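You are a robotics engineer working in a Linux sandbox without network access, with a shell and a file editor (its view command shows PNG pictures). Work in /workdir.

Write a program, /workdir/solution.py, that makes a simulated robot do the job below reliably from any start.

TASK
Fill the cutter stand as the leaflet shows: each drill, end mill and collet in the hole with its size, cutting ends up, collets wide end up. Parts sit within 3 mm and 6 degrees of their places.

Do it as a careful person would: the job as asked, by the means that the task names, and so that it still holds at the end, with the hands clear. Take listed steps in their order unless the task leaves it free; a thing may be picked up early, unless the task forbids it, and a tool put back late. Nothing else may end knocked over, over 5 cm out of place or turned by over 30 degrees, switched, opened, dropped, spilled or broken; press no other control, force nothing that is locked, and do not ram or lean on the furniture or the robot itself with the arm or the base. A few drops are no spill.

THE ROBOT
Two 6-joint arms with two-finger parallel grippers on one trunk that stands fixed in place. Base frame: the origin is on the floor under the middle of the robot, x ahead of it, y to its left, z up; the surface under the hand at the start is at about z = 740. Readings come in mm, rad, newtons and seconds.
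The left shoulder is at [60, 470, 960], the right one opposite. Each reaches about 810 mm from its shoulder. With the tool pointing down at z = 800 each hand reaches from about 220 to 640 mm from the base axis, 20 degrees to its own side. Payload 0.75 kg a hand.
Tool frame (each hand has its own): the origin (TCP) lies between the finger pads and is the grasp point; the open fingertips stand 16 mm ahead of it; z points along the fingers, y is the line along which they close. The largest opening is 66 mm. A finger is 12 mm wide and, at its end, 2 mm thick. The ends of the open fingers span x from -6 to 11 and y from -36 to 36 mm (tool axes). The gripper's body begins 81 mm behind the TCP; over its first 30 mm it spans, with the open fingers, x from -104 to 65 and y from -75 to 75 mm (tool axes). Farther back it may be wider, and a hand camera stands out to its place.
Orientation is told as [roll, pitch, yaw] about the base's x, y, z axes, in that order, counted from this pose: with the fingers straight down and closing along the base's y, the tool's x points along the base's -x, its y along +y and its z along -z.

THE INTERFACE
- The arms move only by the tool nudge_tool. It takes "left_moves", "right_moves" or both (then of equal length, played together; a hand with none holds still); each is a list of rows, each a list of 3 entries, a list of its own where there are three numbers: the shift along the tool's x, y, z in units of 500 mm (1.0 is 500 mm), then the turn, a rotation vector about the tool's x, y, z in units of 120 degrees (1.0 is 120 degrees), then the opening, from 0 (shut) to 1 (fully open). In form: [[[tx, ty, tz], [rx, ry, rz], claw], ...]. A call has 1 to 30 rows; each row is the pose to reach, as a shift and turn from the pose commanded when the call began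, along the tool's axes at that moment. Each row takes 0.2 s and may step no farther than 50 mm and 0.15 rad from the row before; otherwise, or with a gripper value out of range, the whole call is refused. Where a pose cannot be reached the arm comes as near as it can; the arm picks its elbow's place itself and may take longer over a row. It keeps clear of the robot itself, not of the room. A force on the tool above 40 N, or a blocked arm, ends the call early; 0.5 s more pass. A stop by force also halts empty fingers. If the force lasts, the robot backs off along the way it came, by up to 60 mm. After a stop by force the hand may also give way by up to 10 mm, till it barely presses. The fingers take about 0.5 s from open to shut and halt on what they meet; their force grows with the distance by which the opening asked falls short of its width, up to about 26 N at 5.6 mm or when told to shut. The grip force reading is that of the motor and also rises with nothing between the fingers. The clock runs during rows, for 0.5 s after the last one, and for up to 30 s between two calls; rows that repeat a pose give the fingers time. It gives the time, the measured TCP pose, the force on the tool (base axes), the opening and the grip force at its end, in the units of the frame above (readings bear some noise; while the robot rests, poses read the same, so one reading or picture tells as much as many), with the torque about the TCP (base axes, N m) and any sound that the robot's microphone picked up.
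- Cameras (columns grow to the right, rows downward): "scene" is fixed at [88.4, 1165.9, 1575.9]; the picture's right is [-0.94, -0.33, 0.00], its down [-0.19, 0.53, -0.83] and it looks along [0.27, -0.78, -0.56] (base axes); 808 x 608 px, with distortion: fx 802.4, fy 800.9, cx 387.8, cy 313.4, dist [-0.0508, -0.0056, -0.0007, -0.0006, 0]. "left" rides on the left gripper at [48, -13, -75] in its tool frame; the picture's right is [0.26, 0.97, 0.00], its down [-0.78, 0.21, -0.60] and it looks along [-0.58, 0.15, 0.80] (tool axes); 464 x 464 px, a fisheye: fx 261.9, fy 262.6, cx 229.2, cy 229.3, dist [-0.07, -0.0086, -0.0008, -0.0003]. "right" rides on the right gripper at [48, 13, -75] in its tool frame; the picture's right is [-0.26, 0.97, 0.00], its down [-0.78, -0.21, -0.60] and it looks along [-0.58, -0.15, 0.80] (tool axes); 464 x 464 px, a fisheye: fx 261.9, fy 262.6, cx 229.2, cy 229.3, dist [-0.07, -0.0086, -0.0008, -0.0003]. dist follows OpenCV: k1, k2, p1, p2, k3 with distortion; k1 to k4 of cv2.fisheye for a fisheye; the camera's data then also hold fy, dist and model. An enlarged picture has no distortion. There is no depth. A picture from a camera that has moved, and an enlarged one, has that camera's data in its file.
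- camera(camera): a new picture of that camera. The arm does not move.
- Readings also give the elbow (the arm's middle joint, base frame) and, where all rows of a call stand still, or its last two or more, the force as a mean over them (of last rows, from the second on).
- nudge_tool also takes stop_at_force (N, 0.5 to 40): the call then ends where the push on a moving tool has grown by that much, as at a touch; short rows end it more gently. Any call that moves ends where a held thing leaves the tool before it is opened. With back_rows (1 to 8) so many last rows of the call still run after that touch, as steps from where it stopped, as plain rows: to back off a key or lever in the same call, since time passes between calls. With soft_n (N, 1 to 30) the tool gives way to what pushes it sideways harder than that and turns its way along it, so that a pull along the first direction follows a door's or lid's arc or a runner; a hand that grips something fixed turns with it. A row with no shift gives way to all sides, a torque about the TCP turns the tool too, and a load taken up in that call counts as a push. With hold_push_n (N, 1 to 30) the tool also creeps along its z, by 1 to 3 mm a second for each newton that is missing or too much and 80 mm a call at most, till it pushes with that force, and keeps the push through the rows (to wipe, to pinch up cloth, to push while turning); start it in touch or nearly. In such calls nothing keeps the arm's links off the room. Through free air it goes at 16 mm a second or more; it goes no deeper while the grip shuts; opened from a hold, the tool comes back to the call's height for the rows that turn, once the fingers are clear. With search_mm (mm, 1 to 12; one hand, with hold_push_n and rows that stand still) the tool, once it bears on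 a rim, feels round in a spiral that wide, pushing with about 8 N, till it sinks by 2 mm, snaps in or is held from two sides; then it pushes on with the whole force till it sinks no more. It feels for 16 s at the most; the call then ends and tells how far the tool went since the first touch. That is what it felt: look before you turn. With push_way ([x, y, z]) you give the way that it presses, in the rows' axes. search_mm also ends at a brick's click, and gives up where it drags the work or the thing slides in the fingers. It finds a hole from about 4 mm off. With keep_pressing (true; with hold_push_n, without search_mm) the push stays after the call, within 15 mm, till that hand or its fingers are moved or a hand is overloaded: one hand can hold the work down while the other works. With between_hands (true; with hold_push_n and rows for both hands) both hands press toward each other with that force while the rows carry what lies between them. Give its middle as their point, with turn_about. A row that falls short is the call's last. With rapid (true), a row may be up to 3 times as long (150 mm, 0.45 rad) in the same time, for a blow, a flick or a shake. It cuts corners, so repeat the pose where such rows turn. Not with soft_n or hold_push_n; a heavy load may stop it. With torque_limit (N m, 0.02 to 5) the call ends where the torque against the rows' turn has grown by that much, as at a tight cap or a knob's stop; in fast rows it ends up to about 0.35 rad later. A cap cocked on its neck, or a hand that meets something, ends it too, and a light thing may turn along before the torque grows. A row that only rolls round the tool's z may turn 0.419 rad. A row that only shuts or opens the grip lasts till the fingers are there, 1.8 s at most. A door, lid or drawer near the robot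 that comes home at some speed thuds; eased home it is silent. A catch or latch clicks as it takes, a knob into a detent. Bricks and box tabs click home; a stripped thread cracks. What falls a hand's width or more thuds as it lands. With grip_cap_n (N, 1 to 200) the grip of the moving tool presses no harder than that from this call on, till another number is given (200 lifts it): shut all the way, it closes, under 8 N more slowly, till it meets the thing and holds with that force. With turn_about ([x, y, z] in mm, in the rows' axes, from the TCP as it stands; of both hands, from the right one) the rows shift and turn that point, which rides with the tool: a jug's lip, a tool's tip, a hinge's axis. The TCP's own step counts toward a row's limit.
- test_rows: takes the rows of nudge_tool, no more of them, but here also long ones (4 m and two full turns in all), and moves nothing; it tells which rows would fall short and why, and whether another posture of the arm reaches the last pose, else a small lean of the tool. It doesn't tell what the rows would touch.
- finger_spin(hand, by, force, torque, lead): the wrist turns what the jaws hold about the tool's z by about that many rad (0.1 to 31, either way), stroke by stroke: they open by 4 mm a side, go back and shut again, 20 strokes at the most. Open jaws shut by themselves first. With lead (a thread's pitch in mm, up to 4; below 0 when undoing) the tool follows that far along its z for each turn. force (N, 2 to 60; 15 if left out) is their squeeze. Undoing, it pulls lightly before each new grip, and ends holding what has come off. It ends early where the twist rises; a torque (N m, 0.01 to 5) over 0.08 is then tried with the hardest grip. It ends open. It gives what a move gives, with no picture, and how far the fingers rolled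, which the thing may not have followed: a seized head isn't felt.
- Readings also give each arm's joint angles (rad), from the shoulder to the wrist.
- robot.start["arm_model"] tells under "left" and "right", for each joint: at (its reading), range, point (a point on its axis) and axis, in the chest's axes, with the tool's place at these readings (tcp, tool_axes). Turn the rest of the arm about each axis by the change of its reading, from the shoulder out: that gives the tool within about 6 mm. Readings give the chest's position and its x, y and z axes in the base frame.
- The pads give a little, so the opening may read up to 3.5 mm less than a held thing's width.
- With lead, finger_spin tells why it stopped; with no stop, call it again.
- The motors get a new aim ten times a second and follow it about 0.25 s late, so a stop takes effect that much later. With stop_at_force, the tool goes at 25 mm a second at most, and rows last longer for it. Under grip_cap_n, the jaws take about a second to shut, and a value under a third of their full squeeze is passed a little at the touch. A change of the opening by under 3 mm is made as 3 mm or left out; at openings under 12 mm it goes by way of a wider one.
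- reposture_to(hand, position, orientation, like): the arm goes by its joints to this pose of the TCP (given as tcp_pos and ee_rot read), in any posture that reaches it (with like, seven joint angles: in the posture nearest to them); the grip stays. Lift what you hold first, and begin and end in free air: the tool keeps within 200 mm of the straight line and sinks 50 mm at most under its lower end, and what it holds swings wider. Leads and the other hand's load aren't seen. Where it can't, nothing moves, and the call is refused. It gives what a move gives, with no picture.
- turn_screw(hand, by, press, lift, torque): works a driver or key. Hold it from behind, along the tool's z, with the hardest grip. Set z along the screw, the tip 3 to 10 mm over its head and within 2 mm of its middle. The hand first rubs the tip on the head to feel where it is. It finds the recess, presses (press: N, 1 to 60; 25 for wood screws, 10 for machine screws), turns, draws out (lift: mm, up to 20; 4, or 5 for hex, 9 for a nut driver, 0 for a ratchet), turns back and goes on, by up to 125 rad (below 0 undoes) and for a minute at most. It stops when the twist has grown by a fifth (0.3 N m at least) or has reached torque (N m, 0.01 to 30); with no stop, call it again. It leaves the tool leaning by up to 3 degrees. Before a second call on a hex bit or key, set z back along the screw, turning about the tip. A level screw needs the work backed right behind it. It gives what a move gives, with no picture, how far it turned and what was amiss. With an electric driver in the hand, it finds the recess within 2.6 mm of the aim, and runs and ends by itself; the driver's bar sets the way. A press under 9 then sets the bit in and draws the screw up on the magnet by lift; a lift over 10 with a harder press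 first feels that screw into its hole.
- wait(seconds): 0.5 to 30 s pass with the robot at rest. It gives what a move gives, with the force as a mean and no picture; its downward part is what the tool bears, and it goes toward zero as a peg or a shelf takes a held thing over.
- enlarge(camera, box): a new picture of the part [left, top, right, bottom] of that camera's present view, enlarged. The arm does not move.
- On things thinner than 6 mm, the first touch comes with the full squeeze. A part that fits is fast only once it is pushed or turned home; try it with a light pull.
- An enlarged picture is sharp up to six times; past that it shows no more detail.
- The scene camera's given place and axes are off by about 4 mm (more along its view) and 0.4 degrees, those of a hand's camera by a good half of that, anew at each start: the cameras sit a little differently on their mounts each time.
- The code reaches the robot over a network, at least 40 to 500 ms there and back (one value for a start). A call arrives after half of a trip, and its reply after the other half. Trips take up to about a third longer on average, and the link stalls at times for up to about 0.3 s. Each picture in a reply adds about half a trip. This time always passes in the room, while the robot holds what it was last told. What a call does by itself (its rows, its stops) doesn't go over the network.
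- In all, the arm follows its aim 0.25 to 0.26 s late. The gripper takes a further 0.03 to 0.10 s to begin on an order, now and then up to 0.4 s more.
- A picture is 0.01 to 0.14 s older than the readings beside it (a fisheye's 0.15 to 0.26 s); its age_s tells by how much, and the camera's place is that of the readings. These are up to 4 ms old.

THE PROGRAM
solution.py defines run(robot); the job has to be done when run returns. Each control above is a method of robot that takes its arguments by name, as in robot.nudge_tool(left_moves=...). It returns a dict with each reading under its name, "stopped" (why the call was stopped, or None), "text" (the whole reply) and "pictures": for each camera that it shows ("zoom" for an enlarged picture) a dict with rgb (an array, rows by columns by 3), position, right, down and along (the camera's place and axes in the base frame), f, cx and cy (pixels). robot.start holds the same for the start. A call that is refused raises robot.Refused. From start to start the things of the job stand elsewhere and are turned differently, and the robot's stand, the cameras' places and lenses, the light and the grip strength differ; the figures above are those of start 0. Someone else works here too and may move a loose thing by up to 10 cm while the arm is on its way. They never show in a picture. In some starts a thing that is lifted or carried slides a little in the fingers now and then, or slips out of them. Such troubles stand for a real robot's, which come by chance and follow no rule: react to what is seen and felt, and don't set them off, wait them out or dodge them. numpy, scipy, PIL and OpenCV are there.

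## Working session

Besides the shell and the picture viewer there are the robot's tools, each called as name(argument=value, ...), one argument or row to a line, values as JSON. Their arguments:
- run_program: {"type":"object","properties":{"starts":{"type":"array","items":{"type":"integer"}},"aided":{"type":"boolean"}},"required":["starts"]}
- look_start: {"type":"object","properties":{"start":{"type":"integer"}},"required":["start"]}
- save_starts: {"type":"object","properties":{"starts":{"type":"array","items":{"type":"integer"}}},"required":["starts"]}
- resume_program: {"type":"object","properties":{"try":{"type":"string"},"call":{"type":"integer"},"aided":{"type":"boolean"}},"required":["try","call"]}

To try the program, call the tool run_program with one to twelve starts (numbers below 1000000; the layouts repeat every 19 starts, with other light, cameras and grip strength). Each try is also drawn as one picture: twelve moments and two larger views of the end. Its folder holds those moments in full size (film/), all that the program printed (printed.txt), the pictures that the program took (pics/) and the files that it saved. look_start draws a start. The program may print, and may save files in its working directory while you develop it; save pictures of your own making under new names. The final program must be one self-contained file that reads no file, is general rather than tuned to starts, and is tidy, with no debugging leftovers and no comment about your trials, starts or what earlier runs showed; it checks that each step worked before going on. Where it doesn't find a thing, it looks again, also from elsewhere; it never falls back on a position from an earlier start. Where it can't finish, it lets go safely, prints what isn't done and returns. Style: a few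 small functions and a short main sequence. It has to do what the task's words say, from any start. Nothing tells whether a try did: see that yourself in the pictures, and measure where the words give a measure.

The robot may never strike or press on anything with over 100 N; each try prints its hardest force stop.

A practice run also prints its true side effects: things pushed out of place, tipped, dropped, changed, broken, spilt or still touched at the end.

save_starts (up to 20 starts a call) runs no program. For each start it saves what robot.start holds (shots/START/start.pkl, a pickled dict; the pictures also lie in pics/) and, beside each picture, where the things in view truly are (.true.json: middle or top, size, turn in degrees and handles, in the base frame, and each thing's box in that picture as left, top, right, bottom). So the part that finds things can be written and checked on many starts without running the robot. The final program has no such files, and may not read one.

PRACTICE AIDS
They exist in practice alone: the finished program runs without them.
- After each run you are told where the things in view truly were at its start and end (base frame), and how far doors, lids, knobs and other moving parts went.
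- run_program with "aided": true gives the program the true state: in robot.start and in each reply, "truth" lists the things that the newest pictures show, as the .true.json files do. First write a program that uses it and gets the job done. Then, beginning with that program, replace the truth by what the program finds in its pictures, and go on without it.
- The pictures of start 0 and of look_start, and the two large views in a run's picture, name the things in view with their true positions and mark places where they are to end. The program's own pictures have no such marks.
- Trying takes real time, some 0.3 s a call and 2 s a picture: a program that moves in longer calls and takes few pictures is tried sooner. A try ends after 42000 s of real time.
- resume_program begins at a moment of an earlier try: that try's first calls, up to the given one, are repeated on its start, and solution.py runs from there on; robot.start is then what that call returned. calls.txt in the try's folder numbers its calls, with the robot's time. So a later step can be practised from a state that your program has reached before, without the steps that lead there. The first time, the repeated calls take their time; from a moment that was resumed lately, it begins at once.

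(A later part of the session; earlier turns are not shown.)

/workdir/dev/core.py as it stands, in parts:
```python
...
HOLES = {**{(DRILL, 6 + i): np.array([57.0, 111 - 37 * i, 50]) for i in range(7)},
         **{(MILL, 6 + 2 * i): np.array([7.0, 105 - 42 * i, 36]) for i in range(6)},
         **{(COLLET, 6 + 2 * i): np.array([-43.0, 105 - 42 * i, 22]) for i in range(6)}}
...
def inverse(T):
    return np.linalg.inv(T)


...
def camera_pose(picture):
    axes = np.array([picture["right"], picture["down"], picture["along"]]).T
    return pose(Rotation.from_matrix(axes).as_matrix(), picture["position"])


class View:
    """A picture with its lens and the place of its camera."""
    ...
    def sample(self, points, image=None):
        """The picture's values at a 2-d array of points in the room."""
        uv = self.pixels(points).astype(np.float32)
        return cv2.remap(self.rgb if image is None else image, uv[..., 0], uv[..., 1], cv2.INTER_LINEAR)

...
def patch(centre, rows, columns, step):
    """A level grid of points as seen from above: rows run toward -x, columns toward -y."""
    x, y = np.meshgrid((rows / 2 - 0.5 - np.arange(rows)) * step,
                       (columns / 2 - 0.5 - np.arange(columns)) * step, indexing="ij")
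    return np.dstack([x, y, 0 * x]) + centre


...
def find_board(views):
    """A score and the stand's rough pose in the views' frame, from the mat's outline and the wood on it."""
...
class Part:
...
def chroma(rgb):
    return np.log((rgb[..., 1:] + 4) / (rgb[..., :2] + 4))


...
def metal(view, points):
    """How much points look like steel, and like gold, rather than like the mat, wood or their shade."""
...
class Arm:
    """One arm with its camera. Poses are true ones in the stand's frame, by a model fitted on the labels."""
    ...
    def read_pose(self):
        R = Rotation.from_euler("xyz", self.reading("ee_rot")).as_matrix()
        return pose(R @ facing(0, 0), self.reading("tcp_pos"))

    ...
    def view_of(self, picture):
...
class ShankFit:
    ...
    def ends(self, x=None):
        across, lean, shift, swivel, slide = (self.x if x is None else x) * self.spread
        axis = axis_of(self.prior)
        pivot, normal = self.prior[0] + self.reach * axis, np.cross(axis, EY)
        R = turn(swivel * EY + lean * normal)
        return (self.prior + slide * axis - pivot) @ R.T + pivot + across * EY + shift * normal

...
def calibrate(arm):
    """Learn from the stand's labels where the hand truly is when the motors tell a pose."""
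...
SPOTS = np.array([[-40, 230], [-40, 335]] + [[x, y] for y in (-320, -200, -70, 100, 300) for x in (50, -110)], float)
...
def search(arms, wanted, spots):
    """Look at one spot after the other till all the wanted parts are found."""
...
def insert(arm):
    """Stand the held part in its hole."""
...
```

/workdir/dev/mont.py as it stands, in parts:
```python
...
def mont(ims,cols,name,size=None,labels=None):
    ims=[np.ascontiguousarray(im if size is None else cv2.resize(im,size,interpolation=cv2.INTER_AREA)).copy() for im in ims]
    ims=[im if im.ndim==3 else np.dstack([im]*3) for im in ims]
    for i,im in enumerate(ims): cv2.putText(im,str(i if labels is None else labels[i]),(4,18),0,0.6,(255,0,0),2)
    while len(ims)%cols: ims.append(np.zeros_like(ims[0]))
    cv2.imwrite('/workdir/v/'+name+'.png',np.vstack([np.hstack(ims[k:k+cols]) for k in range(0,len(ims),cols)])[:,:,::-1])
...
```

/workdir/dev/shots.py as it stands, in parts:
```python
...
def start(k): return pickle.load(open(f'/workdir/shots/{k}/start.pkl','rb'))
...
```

```bash
cd /workdir && cat src/40_arm.py src/30_pictures.py
```

```text
# ---------------------------------------------------------------- an arm

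# Spread of an arm's errors: shoulder shift and turn, joint zeros, joint flex, camera shift and turn.
ERROR_SPREAD = np.array([20, 20, 5, 0.004, 0.004, 0.05] + [1e-6, 0.02, 0.02, 0.04, 0.04, 0.04]
                        + [1e-6, 0.001, 0.002, 0.006, 0.006, 0.006] + [2.5, 2.5, 3.5, 0.004, 0.004, 0.004])
# How a joint trails its command: by its load (rad per N m), by friction (rad, and more under load), by chance.
SAG = np.array([0, 2.55, 2.45, 12.5, 6.7, 0]) / 1000
FRICTION = np.array([5.3, 3.2, 3.2, 3.6, 3.1, 4.5]) / 1000
FRICTION_BY_LOAD = 0.0011
JITTER = np.array([1.8, 2.2, 3.4, 4.5, 3.0, 4.5]) / 1000

CARRY_LINE = -125.0  # along the middle of the mat in front of the stand: a part that slips there stays on the table


class Arm:
    """One arm with its camera. Poses are true ones in the stand's frame, by a model fitted on the labels."""

    def __init__(self, robot, side, parts):
        self.robot, self.side, self.parts, self.reply = robot, side, parts, robot.start
        self.sign = 1 if side == "left" else -1
        model = robot.start["arm_model"][side]
        points = np.array([model["point"][i] for i in (1, 3, 5)] + [model["tcp"]])
        self.links = np.linalg.norm(np.diff(points, axis=0), axis=1)
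        self.shoulder = pose(np.eye(3), points[0] + np.round(robot.start["chest position"]))
        self.base = np.eye(4)
        self.errors = np.zeros(len(ERROR_SPREAD))
        self.mount, self.tint, self.sightings = None, None, []
        self.opening, self.friction, self.doubt = MAX_OPENING, FRICTION, np.eye(12) * 0.001**2
        self.guess_command()
        self.other, self.stops = None, []  # the other arm, and the poses at which this one was stopped
        self.held, self.grasp = None, None  # the part in the fingers and its ends in the tool's frame

    # What the readings mean

    def reading(self, name):
        return self.reply[f"{self.side}_{name}"]

    def read_pose(self):
        R = Rotation.from_euler("xyz", self.reading("ee_rot")).as_matrix()
        return pose(R @ facing(0, 0), self.reading("tcp_pos"))

    def joints(self):
        return backward(self.links, inverse(self.shoulder) @ self.read_pose())

    def root(self, errors):
        return self.base @ self.shoulder @ pose(turn(errors[3:6]), errors[:3])

    def tool(self, q=None, errors=None):
        """Where the tool truly is at these joint readings."""
        q = self.joints() if q is None else q
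        e = self.errors if errors is None else errors
        return self.root(e) @ forward(self.links, q + e[6:12] + e[12:18] * weight_torque(q))

    def inward(self, T):
        """The level direction from a pose to the shoulder."""
        return unit((self.root(self.errors) - T)[:3, 3] * [1, 1, 0])

    def eye(self, errors=None):
        """The camera's pose in the tool's frame."""
        e = self.errors if errors is None else errors
        return self.mount @ pose(turn(e[21:24]), e[18:21])

    def solve(self, T):
        """The joint readings at which the tool truly has this pose."""
        q = backward(self.links, inverse(self.root(self.errors)) @ T) - self.errors[6:12]
        return q - self.errors[12:18] * weight_torque(q)

    def refit(self):
        """Fit the arm's errors to all labels that its camera has seen."""
        q = np.array([s[0] for s in self.sightings])
        which = np.concatenate([[i] * len(s[1]) for i, s in enumerate(self.sightings)])
        places, rays = (np.vstack([s[k] for s in self.sightings]) for k in (1, 2))

        def misfit(x):
            errors = x * ERROR_SPREAD
            cameras = inverse(self.tool(q, errors) @ self.eye(errors))[which]
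            miss = np.cross(rays, apply(cameras, places[:, None])[:, 0]).ravel() / 0.5
            return np.append(miss / (1 + miss**2 / 4) ** 0.25, x)

        self.errors = least_squares(misfit, self.errors / ERROR_SPREAD, method="lm", xtol=1e-4).x * ERROR_SPREAD

    # Looking

    def look(self):
        """A picture from the hand at rest."""
        self.reply = self.robot.wait(seconds=0.5)
        return self.view_of(self.robot.camera(camera=self.side)["pictures"][self.side])

    def zoom(self, points, least=80):
        """An enlarged picture of some points in the room."""
        lens = self.robot.start["pictures"][self.side]
        uv = project(lens, apply(inverse(self.tool() @ self.eye()), points))
        half = np.clip(np.ptp(uv, axis=0).max() / 2, least / 2, 150)
        middle = np.clip((uv.min(0) + uv.max(0)) / 2, half, np.array(lens["rgb"].shape[1::-1]) - half)
        box = [int(v) for v in (*(middle - half), *(middle + half))]
        return self.view_of(self.robot.enlarge(camera=self.side, box=box)["pictures"]["zoom"])

    def view_of(self, picture):
        if self.mount is None:
            self.mount = inverse(self.read_pose()) @ camera_pose(picture)
        q = backward(self.links, inverse(self.shoulder) @ camera_pose(picture) @ inverse(self.mount))
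        view = View(picture, self.tool(q) @ self.eye())
        self.tint = mat_tint(view.rgb, self.tint)
        view.q, view.tool, view.opening, view.tint = q, self.tool(q), self.reading("finger_gap"), self.tint
        return view

    def learn(self, view, reaches=(3,), least=3):
        """Improve the model with the labels in a view; tells whether there were enough."""
        known, errors = self.sightings, self.errors
        for reach in reaches:
            places, seen = find_labels(view, reach)
            if len(places) < least:
                self.sightings, self.errors = known, errors
                break
            self.sightings = known + [(view.q, places, unit(apply(inverse(view.place), seen)))]
            self.refit()
            view.tool, view.place = self.tool(view.q), self.tool(view.q) @ self.eye()
        return self.sightings is not known

    # Free room

    def balls(self, opening=None):
        hand = hand_balls(self.sign, round(self.opening if opening is None else opening))
        return hand if self.held is None else np.vstack([hand, rod_balls(self.grasp, self.held.radius)])

    def obstacles(self, but=None):
        """The parts that lie or stand about, as rods; a lost one might be standing in its hole."""
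        return [(p.home() if p.ends is None else p.ends, p.radius) for p in self.parts
                if (p.ends is not None or p.is_lost) and p not in (but, self.held, self.other.held)]

    def clearance(self, T, balls, but=None):
        """The least gap between balls that ride on the poses T and the scenery, the plinth and the parts."""
        p = apply(T, balls[:, :3])
        gaps = [scenery_distance(p), box_distance(apply(self.shoulder @ inverse(self.root(self.errors)), p), PLINTH)]
        gaps += [rod_distance(p, *rod) for rod in self.obstacles(but)]
        return (np.min(gaps, axis=0) - balls[:, 3]).min(-1)

    def gap_to_other(self, T, balls):
        theirs, place = self.other.balls(), self.other.tool()
        if np.linalg.norm(T[..., :3, 3] - place[:3, 3], axis=-1).min() > 450:
            return np.full(T.shape[:-2], np.inf)
        theirs = np.c_[apply(place, theirs[:, :3]), theirs[:, 3]]
        return ball_gap(apply(T, balls[:, :3]), balls[:, 3], theirs).min(-1)

    def leeway(self, q):
        T, balls = self.tool(q), self.balls()
        return np.minimum(self.clearance(T, balls), self.gap_to_other(T, balls))

    def is_free(self, start, end, margin):
        """Whether the way by the joints keeps the margin, or near its ends nearly as much room as they have."""
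        far = np.linalg.norm(np.diff(self.tool(np.array([start, end]))[:, :3, 3], axis=0))
        far += 150 * np.abs(end - start).max()
        share = np.linspace(0, 1, int(far / 20) + 4)
        gaps = self.leeway(start + share[:, None] * (end - start))
        needed = np.minimum(gaps[0] - 1 + 0.08 * far * share, gaps[-1] - 1 + 0.08 * far * (1 - share))
        return (gaps >= np.minimum(needed, margin)).all()

    def route(self, T, margin):
        """The shortest free way to a pose, as joint readings, by way of raised poses where need be; or None."""
        def raised(T):
            q = self.solve(np.array([shifted(T, up * EZ + far * self.inward(T)) for up, far in (
                (0, 0), (50, 0), (50, 20), (40, 70), (110, 30), (100, 140), (190, 80), (230, 170))]))
            return [q[0], *q[1:][(joint_room(q[1:]) > 0) & (self.leeway(q[1:]) > margin)]]

        outs, ins = raised(self.tool()), raised(T)
        free_outs = [q for q in outs if q is outs[0] or self.is_free(outs[0], q, margin)]
        free_ins = [q for q in ins if q is ins[0] or self.is_free(q, ins[0], margin)]
        ways = [np.array([outs[0], a, b, ins[0]]) for a in free_outs for b in free_ins]
        ways.sort(key=lambda way: np.linalg.norm(np.diff(way, axis=0), axis=1).sum())
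        return next((list(way[1:]) for way in ways if self.is_free(way[1], way[2], margin)), None)

    def over_board(self, start, end, margin, depth=3):
        """The stops from start to end, with more put in where the held part would swing out toward the table's edge."""
        poses = self.tool(np.linspace(start, end, 15))
        out = CARRY_LINE - apply(poses, self.grasp.mean(0))[:, 0]
        if depth and out.max() > max(out[0], out[-1], 0) + 20:
            for share, up in ((1, 0), (1, 30), (0.6, 0), (1, 70), (0.6, 40)):
                via = self.solve(shifted(poses[out.argmax()], [share * out.max(), 0, up]))
                if joint_room(via) > 0 and self.is_free(start, via, margin) and self.is_free(via, end, margin):
                    return self.over_board(start, via, margin, depth - 1) + self.over_board(via, end, margin, depth - 1)
        return [end]

    # Moving

    def aim(self, q, way=0):
        """The command that holds the joints at these readings, or brings them there if they come that way."""
        torque = weight_torque(q)
        return q - SAG * torque + way * (self.friction + FRICTION_BY_LOAD * np.abs(torque))

    def guess_command(self):
        """Take the present command, which is never told, from the readings; later moves will refine it."""
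        self.command = self.aim(self.joints())
        spread = jacobian(self.links, self.command) * 0.01
        self.doubt[:6], self.doubt[:, :6] = 0, 0
        self.doubt[:6, :6] = spread @ spread.T

    def send(self, commands):
        """Run rows of joint commands; a call that stops early raises Trouble."""
        for first in range(0, len(commands), 30):
            chunk = np.array(commands[first:first + 30])
            steps = inverse(forward(self.links, self.command)) @ forward(self.links, chunk)
            rows = [[(T[:3, 3] / 500).tolist(), (np.degrees(turn_of(T[:3, :3])) / 120).tolist(),
                     float(self.opening / MAX_OPENING)] for T in steps]
            try:
                self.reply = self.other.reply = self.robot.nudge_tool(**{f"{self.side}_moves": rows})
            except self.robot.Refused as refusal:
                raise Trouble(f"the {self.side} arm's move was refused: {refusal}") from refusal
            self.command = chunk[-1]
            if self.reply["stopped"] or "out of reach" in self.reply["text"]:
                self.guess_command()
                self.stops.append(self.tool())
                raise Trouble(f"the {self.side} arm stopped: {self.reply['stopped'] or 'out of reach'}")

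    def follow(self, path, in_air=True):
        """Bring the joint readings along a path, leading each joint by what its friction holds back."""
        start = here = self.joints()
        if joint_room(np.array(path)).min() < min(-0.12, joint_room(start) - 0.02):
            raise Trouble(f"the {self.side} arm cannot take that way")
        way, commands = np.zeros(6), []
        for q in path:
            moves = np.abs(q - here) > 0.0004
            way = np.where(moves, np.sign(q - here), way)
            if not commands:
                commands.append(self.aim(here, way))
            here = np.where(moves, q, here)
            commands.append(self.aim(here, way))
        self.send(self.in_small_steps(commands + commands[-1:] * 2 + [self.aim(here)]))
        if in_air:
            self.learn_lag(way * ((here - start) * way > 0.006), self.joints() - here)

    def in_small_steps(self, commands):
        rows = [self.command]
        for q in commands:
            step = inverse(forward(self.links, rows[-1])) @ forward(self.links, q)
            count = max(np.linalg.norm(step[:3, 3]) / 42, np.linalg.norm(turn_of(step[:3, :3])) / 0.125)
            rows += list(np.linspace(rows[-1], q, int(count) + 2)[1:])
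        return rows[1:]

    def learn_lag(self, way, missed):
        """Kalman update of the commanded pose and of the joints' friction, from how a move fell out."""
        telling = way != 0
        H = np.c_[inverse(jacobian(self.links, self.command)), -np.diag(way)][telling]
        self.doubt[:6, :6] += np.eye(6) * 0.0001**2
        gain = self.doubt @ H.T @ inverse(H @ self.doubt @ H.T + np.diag(JITTER[telling] ** 2))
        change = gain @ missed[telling]
        self.doubt -= gain @ H @ self.doubt
        self.friction = self.friction + change[6:]
        correction = pose(turn(change[3:6]), 1000 * change[:3])
        self.command = backward(self.links, correction @ forward(self.links, self.command))

    def swing(self, stops):
        """Go through some joint readings, starting and stopping gently."""
        path = [self.joints()]
        for end in stops:
            start = path[-1]
            poses = forward(self.links, np.linspace(start, end, 9))
            length = np.linalg.norm(np.diff(poses[:, :3, 3], axis=0), axis=1).sum()
            if np.abs(end - start).max() > 0.004:
                count = int(max(length / 26, np.abs(end - start).max() / 0.085)) + 3
                share = 0.5 - 0.5 * np.cos(np.linspace(0, np.pi, count + 1)[1:])
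                path += list(start + share[:, None] * (end - start))
        if len(path) > 1:
            self.follow(path[1:])

    def go(self, T, margin=22.0):
        """Go to a pose, keeping clear of everything known."""
        way = self.route(T, margin) or self.route(T, margin / 2)
        if way is None:
            raise Trouble(f"the {self.side} arm finds no free way")
        if self.held:
            way = [q for leg in zip([self.joints(), *way], way) for q in self.over_board(*leg, margin)]
        self.swing(way)

    def slide(self, T, step=6.0, in_air=True):
        """Go to a pose along a straight line."""
        start = self.tool()
        length = np.linalg.norm((T - start)[:3, 3]) + 150 * np.linalg.norm(turn_of(T[:3, :3] @ start[:3, :3].T))
        count = int(length / step) + 2
        self.follow(self.solve(between(start, T, np.arange(1, count + 1) / count)), in_air)

    def stir(self, start, end, point):
        """Press on from one pose to another while the command circles, to shake a carried point free of friction."""
        q, row = self.solve(between(start, end, np.linspace(0, 1, 18))), np.arange(18)
        moves = (apply(self.tool(q[0] + 1e-4 * np.eye(3, 6)), point) - apply(self.tool(q[0]), point)) / 1e-4
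        radius = 5.5 * np.minimum.reduce([(row + 1) / 2, (17 - row) / 3, np.ones(18)])
        circle = radius[:, None] * (turn(EZ, 0.4 * np.pi * row) @ EX) @ inverse(moves) @ np.eye(3, 6)
        self.send(self.in_small_steps(self.aim(q + circle, np.sign(q[-1] - q[0]) * [0, 0.4, 0, 1, 1, 1])))

    def grip(self, opening):
        self.opening = float(np.clip(opening, 0, MAX_OPENING))
        self.send([self.command] * 4)

    def rest_joints(self, inward=0.0):
        return backward(self.links, pose(facing(0, 0), [270, 0, 90])) - [self.sign * inward, 0, 0, 0, 0, 0]

    def park(self):
        self.go(self.tool(self.rest_joints()))


# ---------------------------------------------------------------- pictures

def camera_pose(picture):
    axes = np.array([picture["right"], picture["down"], picture["along"]]).T
    return pose(Rotation.from_matrix(axes).as_matrix(), picture["position"])


class View:
    """A picture with its lens and the place of its camera."""

    def __init__(self, picture, place):
        self.lens, self.place = picture, place
        self.q = self.tool = self.opening = self.tint = None  # set for a hand's camera
        self.rgb = picture["rgb"].astype(np.float32)
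        self.centre = np.array([picture["cx"], picture["cy"]])
        self.focal = np.array([picture["f"], picture.get("fy", picture["f"])])

    def told_in(self, frame):
        """The same view, with places told in another frame."""
        view = copy.copy(self)
        view.place, view.tool = inverse(frame) @ self.place, inverse(frame) @ self.tool
        return view

    def pixels(self, points):
        return project(self.lens, apply(inverse(self.place), points))

    def rays(self, pixels):
        """Unit directions, in the camera's axes, of a hand camera's pixels."""
        xy = (pixels - self.centre) / self.focal
        if self.lens.get("model") == "fisheye":
            xy = cv2.fisheye.undistortPoints(xy.reshape(-1, 1, 2), np.eye(3), np.array(self.lens["dist"]))
            xy = xy.reshape(pixels.shape)
        return unit(np.concatenate([xy, np.ones_like(xy[..., :1])], -1))

    def sample(self, points, image=None):
        """The picture's values at a 2-d array of points in the room."""
        uv = self.pixels(points).astype(np.float32)
        return cv2.remap(self.rgb if image is None else image, uv[..., 0], uv[..., 1], cv2.INTER_LINEAR)

    def shows(self, points, border=4):
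        uv, size = self.pixels(points), np.array(self.rgb.shape[1::-1])
        inside = ((uv > border) & (uv < size - 1 - border)).all(-1)
        if self.lens.get("model") == "fisheye":
            inside &= np.linalg.norm(uv - self.centre, axis=-1) < 0.53 * size[0]
        return inside

    def sees(self, points):
        """Whether points are in a hand camera's picture and not behind the fingers."""
        eye = apply(inverse(self.tool), self.place[:3, 3])
        ray = apply(inverse(self.tool), points) - eye
        at_tips = eye + ray * (16 - eye[2]) / np.maximum(ray[..., 2:], 1e-3)
        between_fingers = (np.abs(at_tips[..., 1]) < self.opening / 2 - 3) & (at_tips[..., 0] > -70)
        return self.shows(points) & ((at_tips[..., 0] > 12) | between_fingers)


def project(lens, points):
    """Pixels of points given in the camera's axes."""
    xy, depth = points[..., :2], points[..., 2:]
    k = lens.get("dist")
    if lens.get("model") == "fisheye":
        r = np.linalg.norm(xy, axis=-1, keepdims=True) + 1e-9
        a = np.minimum(np.arctan2(r, depth), 1.5)
        xy = xy / r * a * (1 + k[0] * a**2 + k[1] * a**4 + k[2] * a**6 + k[3] * a**8)
    else:
        xy = np.clip(xy / np.maximum(depth, 1e-3), -1.8, 1.8)
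        if k is not None:
            r2 = (xy**2).sum(-1, keepdims=True)
            xy = xy * (1 + k[0] * r2 + k[1] * r2**2)
    return xy * [lens["f"], lens.get("fy", lens["f"])] + [lens["cx"], lens["cy"]]


def patch(centre, rows, columns, step):
    """A level grid of points as seen from above: rows run toward -x, columns toward -y."""
    x, y = np.meshgrid((rows / 2 - 0.5 - np.arange(rows)) * step,
                       (columns / 2 - 0.5 - np.arange(columns)) * step, indexing="ij")
    return np.dstack([x, y, 0 * x]) + centre


def vertex(a, b, c):
    """Where the parabola through three evenly spaced values peaks, from the middle one."""
    return np.clip(0.5 * (a - c) / np.minimum(a - 2 * b + c, -1e-9), -1, 1)


def best_match(image, template):
    """The template's shift from the image's middle (pixels, up and left) and its score."""
    score = np.nan_to_num(cv2.matchTemplate(image, template, cv2.TM_CCOEFF_NORMED))
    i, j = np.unravel_index(score[1:-1, 1:-1].argmax(), np.array(score.shape) - 2) + np.array([1, 1])
    found = np.array([i + vertex(*score[i - 1:i + 2, j]), j + vertex(*score[i, j - 1:j + 2])])
    return (np.array(score.shape) - 1) / 2 - found, score[i, j]


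@functools.cache
def label_image(size, blur):
    text = str(size)
    ink = np.zeros((32, 10 + 20 * len(text)), np.float32)
    for i, digit in enumerate(text):
        rows = [f"{int(GLYPHS[digit][k:k + 5], 16):020b}" for k in range(0, 140, 5)]
        left = 5 + 19.2 * i + 0.4 * (len(text) - 1)
        ink += cv2.warpAffine(np.array([list(map(int, r)) for r in rows], np.float32),
                              np.float32([[1, 0, left], [0, 1, 2]]), ink.shape[::-1])
    return cv2.GaussianBlur(1 - ink, (0, 0), blur)


def find_labels(view, reach):
    """The stand's size labels, sought within reach (mm): their places and where they appear."""
    red, pairs = np.ascontiguousarray(view.rgb[..., 0]), []
    for (_, size), hole in HOLES.items():
        place = hole + LABEL_OFFSET
        blur = 1.6 * np.linalg.norm(view.place[:3, 3] - place) / view.focal[0]
        template = label_image(size, round(float(np.clip(blur, 1, 2.4)), 1))
        if view.shows(place, 12) and unit(view.place[:3, 3] - place)[2] > 0.3:
            grid = patch(place, *(np.array(template.shape) + 4 * round(reach)), 0.5)
            shift, score = best_match(view.sample(grid, red), template)
            if score > 0.72:
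                pairs.append((place, place + np.append(shift / 2, 0)))
    if not pairs:
        return np.zeros((0, 3)), np.zeros((0, 3))
    places, seen = np.array(pairs).transpose(1, 0, 2)
    shift = seen - places
    allowed = 0.8 + 0.004 * reach * np.linalg.norm(places[:, None] - places, axis=2)
    agree = np.linalg.norm(shift[:, None] - shift, axis=2) < allowed
    keep = agree[agree.sum(1).argmax()]
    return places[keep], seen[keep]
```

save_starts(
  starts=[155],
)

```text
shots/155: start.pkl, pics/000_scene.true.json, pics/000_right.true.json, pics/000_left.true.json
```

```bash
cd /workdir && ls runs/044_start155/pics | grep png | sed -n 44,80p | tr '\n' ' '; cat runs/044_start155/pics/004_scene.json; cat src/32_board.py
```

```text
125_zoom.png 131_right.png 132_zoom.png 133_zoom.png 134_zoom.png 135_zoom.png 136_zoom.png 137_zoom.png 138_zoom.png 139_zoom.png 140_zoom.png 141_zoom.png 147_right.png 148_zoom.png 149_zoom.png 150_zoom.png 154_right.png 155_zoom.png 156_zoom.png 158_zoom.png 159_zoom.png 160_zoom.png 161_zoom.png 162_zoom.png 163_zoom.png 164_zoom.png 165_zoom.png 166_zoom.png 167_zoom.png 168_zoom.png 174_left.png 185_left.png 186_zoom.png 190_zoom.png 196_left.png 201_left.png 210_left.png {"position": [251.2, -555.9, 1665.3], "right": [0.9669, -0.2551, 0.0], "down": [-0.2071, -0.785, -0.5838], "along": [0.1489, 0.5645, -0.8119], "f": 604.3, "cx": 387.8, "cy": 313.4, "fy": 603.3, "dist": [-0.0508, -0.0056, -0.0007, -0.0006, 0], "model": "radial", "age_s": 0.025}

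# ---------------------------------------------------------------- finding the board

def greenness(rgb):
    """About 1 on the mat, 0 on grey things and -1 on wood."""
    return (rgb[..., 1] - rgb[..., 0]) / (rgb[..., 1] + rgb[..., 0] + 12) / 0.14


def within(points, boxes, margin=0.0):
    """Whether points lie over any of the boxes."""
    xy, boxes = points[..., None, :2], np.reshape(boxes, (-1, 2, 3))
    return ((xy > boxes[:, 0, :2] - margin) & (xy < boxes[:, 1, :2] + margin)).all(-1).any(-1)


def find_board(views):
    """A score and the stand's rough pose in the views' frame, from the mat's outline and the wood on it."""
    step, top = 5.0, STEPS[1, 1, 2]
    room = patch([520, 50, MAT_HEIGHT], 340, 380, step)
    low, high = (np.array([greenness(view.sample(grid)) * view.shows(grid) for view in views])
                 for grid in (room, room + top * EZ))
    green, wood = np.float32(low.max(0) > 0.45), np.float32(high.min(0) < -0.45)
    matches = []
    for yaw in np.radians(np.arange(-45, 46, 1.5)):
        grid = patch([0, 0, 0], 181, 201, step) @ turn(EZ, yaw)
        mat = within(grid, MAT) & ~within(grid, WOOD)
        score = (cv2.matchTemplate(green, np.float32(mat * 2 - 1), cv2.TM_CCORR)
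                 + cv2.matchTemplate(wood, np.float32(within(grid, STEPS)), cv2.TM_CCORR)) / mat.sum()
        i, j = np.unravel_index(score.argmax(), score.shape)
        matches.append((score[i, j], pose(turn(EZ, yaw), room[i + 90, j + 100])))
    return best(matches)
```

```bash
cd /workdir && cat > dev/unaided.py <<'E'
"""Replays the survey of an unaided try from its saved pictures. usage: unaided.py run start"""
import sys,glob,os,json,pickle; sys.path.insert(0,'/workdir/dev')
import core,cv2,numpy as np
from core import *
np.set_printoptions(precision=1,suppress=True,linewidth=200)
class End(BaseException): pass
def setup(run,start):
    st=pickle.load(open(f'/workdir/shots/{start}/start.pkl','rb'))
    fs=sorted(glob.glob(f'/workdir/runs/{run}/pics/*.png'),key=lambda f:int(os.path.basename(f).split('_')[0]))[3:]
    def load(f):
        d=json.load(open(f[:-4]+'.json')); d['rgb']=cv2.imread(f)[:,:,::-1].copy(); d['name']=os.path.basename(f)[:-4]; return d
    class R:
        class Refused(Exception): pass
    R.start=st
    parts=[Part(*k) for k in HOLES]; arms=[Arm(R,s,parts) for s in('left','right')]; arms[0].other,arms[1].other=arms[::-1]
    for a in arms:
        a.mount=inverse(a.read_pose())@camera_pose(st['pictures'][a.side]); a.reply=dict(st)
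    views=[]
    while 'scene' in fs[0]: p=load(fs.pop(0)); views.append(View(p,camera_pose(p)))
    for a in arms: a.base=inverse(find_board(views)[1])
    def look(a):
        while 'zoom' in fs[0]: print('  (skipped',os.path.basename(fs.pop(0)),')')
        if a.side not in fs[0]: print('wrong side',fs[0]); raise End
        p=load(fs.pop(0)); a.read_pose=lambda: camera_pose(p)@inverse(a.mount); print('look',p['name']); a.last=a.view_of(p); return a.last
    def zoom(a,points,least=80):
        if 'zoom' not in fs[0]: print('no zoom left'); raise End
        a.last=a.view_of(load(fs.pop(0))); return a.last
    Arm.look,Arm.zoom=look,zoom
    Arm.go=Arm.park=Arm.grip=lambda *a,**k: None
    return arms,parts,fs
if __name__=='__main__':
    arms,parts,fs=setup(sys.argv[1],sys.argv[2])
    for a in arms: calibrate(a)
    f=core.identify_cutter; t=core.trace_bar; S={}
    def tb(*a): S['b']=t(*a); return S['b']
    core.trace_bar=tb
    def g(arm,bar):
        p=f(arm,bar); b=S['b']
        print('  ',arm.last.lens['name'],p,bar.ends[:,:2].ravel(),b and (b.whole,round(float(b.width),1),round(float(np.linalg.norm(np.diff(b.ends,axis=0))),1),b.gold),p and p.ends.ravel()); return p
    core.identify_cutter=g
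    try: search(arms,parts,SPOTS)
    except End: pass
    for p in parts: print(p,None if p.ends is None else p.ends.ravel())
E
python3 dev/unaided.py 044_start155 155
```

```text
look 011_left
look 016_left
look 021_left
look 025_left
look 030_left
look 034_left
look 039_left
look 043_left
look 047_left
look 053_right
look 058_right
look 063_right
look 067_right
look 071_right
look 075_right
look 078_right
look 082_right
look 087_right
look 095_left
   096_zoom 11 mm drill [-102.   247.5   36.5  248.4] (np.True_, 9.2, 141.0, np.False_) [-102.   248.    19.6   40.   248.6   19.6]
   097_zoom 12 mm drill [-104.7  318.5   46.2  319.1] (np.True_, 10.5, 151.0, np.False_) [-103.8  318.6   20.3   47.2  318.9   20.3]
   098_zoom 6 mm drill [-91.7 351.6  -2.3 352.2] (np.True_, 5.3, 91.0, np.False_) [-91.8 353.6  16.    1.2 353.6  16. ]
   099_zoom 9 mm drill [-97.5 387.6  22.5 388.1] (np.True_, 8.1, 123.0, np.False_) [-98.5 388.3  18.2  26.5 388.2  18.2]
   100_zoom 10 mm drill [-100.5  177.    31.   178.1] (np.True_, 8.7, 132.0, np.False_) [-99.9 177.5  18.9  33.1 178.6  18.9]
   101_zoom 8 mm drill [-97.  282.4  17.5 282.8] (np.True_, 7.0, 115.0, np.False_) [-96.3 283.2  17.5  20.7 283.6  17.5]
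   102_zoom 7 mm drill [-93.5 212.4  11.  212.9] (np.True_, 5.7, 106.0, np.False_) [-94.4 212.9  16.7  14.6 213.3  16.7]
look 107_left
look 113_right
   117_zoom 12 mm end mill [  -4.7 -180.9   78.7 -184.5] (np.True_, 8.8, 84.0, np.True_) [  -3.6 -181.5   20.3   79.3 -184.2   20.3]
   118_zoom None [ -11.  -262.1   84.  -263.3] None None
   119_zoom None [  -8.2 -345.3   81.7 -344.2] (np.True_, 9.5, 97.0, np.True_) None
   120_zoom 6 mm end mill [  56.3 -193.8   57.7 -216.7] (np.True_, 5.9, 53.0, np.True_) [  57.2 -196.7   21.2   57.1 -253.7   21.2]
   121_zoom None [  21.6 -195.6   21.4 -247.1] None None
   122_zoom None [  23.6 -356.9   16.8 -388.2] None None
   123_zoom 8 mm end mill [   5.8 -384.7   67.7 -383.3] (np.True_, 8.1, 63.0, np.True_) [   7.2 -384.7   17.5   70.2 -383.2   17.5]
   124_zoom 6 mm end mill [  56.5 -279.4   56.9 -328.4] (np.True_, 5.5, 53.5, np.True_) [  57.8 -331.2   21.2   56.5 -274.3   21.2]
   125_zoom 10 mm end mill [   0.8 -304.2   72.3 -303.9] (np.True_, 7.8, 72.0, np.True_) [   2.4 -303.6   18.9   74.4 -303.5   18.9]
look 131_right
   134_zoom None [-183.  -387.3  -63.5 -388.4] None None
   135_zoom None [  57.9 -398.    59.  -337. ] (np.True_, 8.5, 50.0, np.True_) None
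   136_zoom None [  23.2 -339.4   22.  -397.9] (np.True_, 8.9, 59.5, np.False_) None
   137_zoom 14 mm end mill [   2.3 -346.2   86.  -342.1] (np.True_, 12.0, 89.5, np.True_) [  -1.5 -343.8   21.7   85.5 -342.3   21.7]
   138_zoom None [-149.5 -397.4  -50.2 -347.8] None None
   139_zoom None [-143.9 -398.  -140.7 -186. ] (np.True_, 17.6, 48.0, np.False_) None
   140_zoom None [ -98.3 -254.8  -94.5 -335.7] None None
   141_zoom None [ -95.5 -212.1  -99.6 -161.3] None None
look 147_right
   148_zoom 16 mm end mill [  -9.7 -266.9   84.7 -263.7] (np.True_, 11.3, 94.5, np.True_) [  -7.7 -265.2   23.1   84.3 -262.7   23.1]
   149_zoom 6 mm end mill [  11.3 -223.6   67.3 -223.4] (np.True_, 6.2, 56.0, np.True_) [  11.3 -223.4   16.    68.3 -223.    16. ]
   150_zoom None [ -62.3 -261.9  -58.1 -221.1] (np.True_, 16.0, 40.0, np.False_) None
look 154_right
   156_zoom None [  58.3 -216.5   58.4 -178. ] (np.True_, 9.2, 31.0, np.True_) None
   158_zoom None [  23.7 -216.    18.7 -179.8] (np.True_, 8.7, 22.0, np.False_) None
   159_zoom None [ -98.9 -204.   -95.8 -163.6] None None
   160_zoom None [ -81.  -274.2  -74.  -364.5] (np.False_, 14.5, 67.5, np.False_) None
   161_zoom None [ -27.7 -351.7  -37.7 -197.4] None None
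   162_zoom None [-140.9 -391.  -137.4 -182. ] None None
   163_zoom None [ -50.9 -197.2 -107.3 -176.7] (np.True_, 17.0, 25.6, np.False_) None
   164_zoom 6 mm end mill [  57.6 -331.    59.  -255. ] (np.True_, 6.4, 52.0, np.True_) [  68.7 -338.5    3.    67.2 -281.5    3. ]
   165_zoom None [-120.8 -205.2 -127.5 -181.8] None None
   166_zoom None [  21.2 -259.8   22.7 -328.2] None None
   167_zoom None [ -97.2 -301.2  -98.7 -244.3] (np.True_, 9.3, 65.0, np.False_) None
   168_zoom None [-129.9 -221.3 -124.2 -265.9] (np.True_, 12.6, 40.0, np.False_) None
6 mm drill [-91.8 353.6  16.    1.2 353.6  16. ]
7 mm drill [-94.4 212.9  16.7  14.6 213.3  16.7]
8 mm drill [-96.3 283.2  17.5  20.7 283.6  17.5]
9 mm drill [-98.5 388.3  18.2  26.5 388.2  18.2]
10 mm drill [-99.9 177.5  18.9  33.1 178.6  18.9]
11 mm drill [-102.   248.    19.6   40.   248.6   19.6]
12 mm drill [-103.8  318.6   20.3   47.2  318.9   20.3]
6 mm end mill [  68.7 -338.5    3.    67.2 -281.5    3. ]
8 mm end mill [   7.2 -384.7   17.5   70.2 -383.2   17.5]
10 mm end mill [   2.4 -303.6   18.9   74.4 -303.5   18.9]
12 mm end mill [  -3.6 -181.5   20.3   79.3 -184.2   20.3]
14 mm end mill [  -1.5 -343.8   21.7   85.5 -342.3   21.7]
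16 mm end mill [  -7.7 -265.2   23.1   84.3 -262.7   23.1]
6 mm collet [-128.8 -340.1    0.  -128.8 -340.1   34. ]
8 mm collet [ 108.3 -385.2    0.   108.3 -385.2   34. ]
10 mm collet [-113.3  -72.8    0.  -113.3  -72.8   34. ]
12 mm collet [ 134.2 -306.4    0.   134.2 -306.4   34. ]
14 mm collet [-100.5 -235.7    0.  -100.5 -235.7   34. ]
16 mm collet [ -60.1 -382.5    0.   -60.1 -382.5   34. ]
```

```bash
cd /workdir && cat > dev/t90.py <<'E'
import sys; sys.path.insert(0,'/workdir/dev')
import unaided,core,pickle,io,contextlib
from unaided import *
from mont import mont
arms,parts,fs=setup('044_start155',155)
views={}
f=Arm.view_of
def vo(a,p):
    v=f(a,p); views[p['name']]=v; return v
Arm.view_of=vo
with contextlib.redirect_stdout(io.StringIO()):
    for a in arms: calibrate(a)
    try: search(arms,parts,SPOTS)
    except End: pass
pickle.dump(views,open('/workdir/dev/v155.pkl','wb'))
ims=[];names=[]
for n in ('113_right','124_zoom','154_right','164_zoom'):
    v=views[n]; g=patch([10,-280,18],300,480,0.5); rgb=v.sample(g); s,go=metal(v,g)
    ims+=[rgb.astype(np.uint8),np.uint8(np.dstack([s+go,s+go,s])*255)]; names+=[n,'']
    pts=np.array([[[57.5,y,18] for y in (-203,-243,-283,-323,-363)],[[21.5,y,18] for y in (-203,-243,-283,-323,-363)],[[10,y,20] for y in (-183,-263,-303,-343,-383)]],float)
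    c=v.sample(pts); print(n,'tint',np.round(v.tint,3).tolist()); print(c.round().astype(int).tolist()); print(np.round(chroma(c)-v.tint,2).tolist())
mont(ims,2,'a',(720,450),names)
E
python3 dev/t90.py
```

```text
113_right tint [0.26100000739097595, -0.11699999868869781]
[[[254, 254, 237], [255, 255, 233], [254, 255, 233], [255, 254, 230], [255, 254, 234]], [[255, 255, 242], [255, 254, 233], [255, 255, 229], [255, 255, 234], [255, 255, 240]], [[222, 222, 219], [221, 226, 229], [213, 214, 210], [187, 194, 196], [182, 187, 181]]]
[[[-0.25999999046325684, 0.05000000074505806], [-0.25999999046325684, 0.029999999329447746], [-0.25999999046325684, 0.029999999329447746], [-0.25999999046325684, 0.019999999552965164], [-0.25999999046325684, 0.03999999910593033]], [[-0.25999999046325684, 0.07000000029802322], [-0.25999999046325684, 0.029999999329447746], [-0.25999999046325684, 0.009999999776482582], [-0.25999999046325684, 0.029999999329447746], [-0.25999999046325684, 0.05999999865889549]], [[-0.25999999046325684, 0.10000000149011612], [-0.23999999463558197, 0.12999999523162842], [-0.25999999046325684, 0.10000000149011612], [-0.2199999988079071, 0.11999999731779099], [-0.23000000417232513, 0.07999999821186066]]]
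124_zoom tint [0.21299999952316284, -0.12300000339746475]
[[[0, 0, 0], [231, 230, 207], [229, 225, 200], [232, 229, 203], [230, 231, 209]], [[0, 0, 0], [229, 229, 205], [230, 228, 202], [232, 232, 210], [0, 0, 0]], [[0, 0, 0], [0, 0, 0], [186, 198, 207], [173, 182, 190], [0, 0, 0]]]
[[[-0.20999999344348907, 0.11999999731779099], [-0.2199999988079071, 0.019999999552965164], [-0.23000000417232513, 0.009999999776482582], [-0.2199999988079071, 0.0], [-0.20999999344348907, 0.029999999329447746]], [[-0.20999999344348907, 0.11999999731779099], [-0.20999999344348907, 0.009999999776482582], [-0.2199999988079071, 0.0], [-0.20999999344348907, 0.019999999552965164], [-0.20999999344348907, 0.11999999731779099]], [[-0.20999999344348907, 0.11999999731779099], [-0.20999999344348907, 0.11999999731779099], [-0.15000000596046448, 0.17000000178813934], [-0.1599999964237213, 0.17000000178813934], [-0.20999999344348907, 0.11999999731779099]]]
154_right tint [0.24400000274181366, -0.09399999678134918]
[[[255, 254, 252], [255, 255, 251], [255, 255, 242], [255, 255, 247], [255, 255, 251]], [[255, 255, 255], [254, 254, 253], [254, 254, 248], [255, 255, 246], [64, 60, 52]], [[183, 178, 163], [179, 171, 151], [190, 187, 173], [182, 177, 161], [106, 114, 98]]]
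[[[-0.25, 0.09000000357627869], [-0.23999999463558197, 0.07999999821186066], [-0.23999999463558197, 0.03999999910593033], [-0.23999999463558197, 0.05999999865889549], [-0.23999999463558197, 0.07999999821186066]], [[-0.23999999463558197, 0.09000000357627869], [-0.23999999463558197, 0.09000000357627869], [-0.23999999463558197, 0.07000000029802322], [-0.23999999463558197, 0.05999999865889549], [-0.30000001192092896, -0.03999999910593033]], [[-0.27000001072883606, 0.0], [-0.28999999165534973, -0.019999999552965164], [-0.25999999046325684, 0.009999999776482582], [-0.27000001072883606, 0.0], [-0.18000000715255737, -0.05999999865889549]]]
164_zoom tint [0.23899999260902405, -0.14800000190734863]
[[[0, 0, 0], [243, 242, 215], [242, 237, 207], [239, 233, 200], [0, 0, 0]], [[0, 0, 0], [243, 244, 221], [240, 235, 205], [238, 233, 201], [0, 0, 0]], [[0, 0, 0], [134, 134, 125], [144, 144, 133], [0, 0, 0], [0, 0, 0]]]
[[[-0.23999999463558197, 0.15000000596046448], [-0.23999999463558197, 0.029999999329447746], [-0.25999999046325684, 0.009999999776482582], [-0.25999999046325684, -0.0], [-0.23999999463558197, 0.15000000596046448]], [[-0.23999999463558197, 0.15000000596046448], [-0.23999999463558197, 0.05000000074505806], [-0.25999999046325684, 0.009999999776482582], [-0.25999999046325684, -0.0], [-0.23999999463558197, 0.15000000596046448]], [[-0.23999999463558197, 0.15000000596046448], [-0.23999999463558197, 0.07000000029802322], [-0.23999999463558197, 0.07000000029802322], [-0.23999999463558197, 0.15000000596046448], [-0.23999999463558197, 0.15000000596046448]]]
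```

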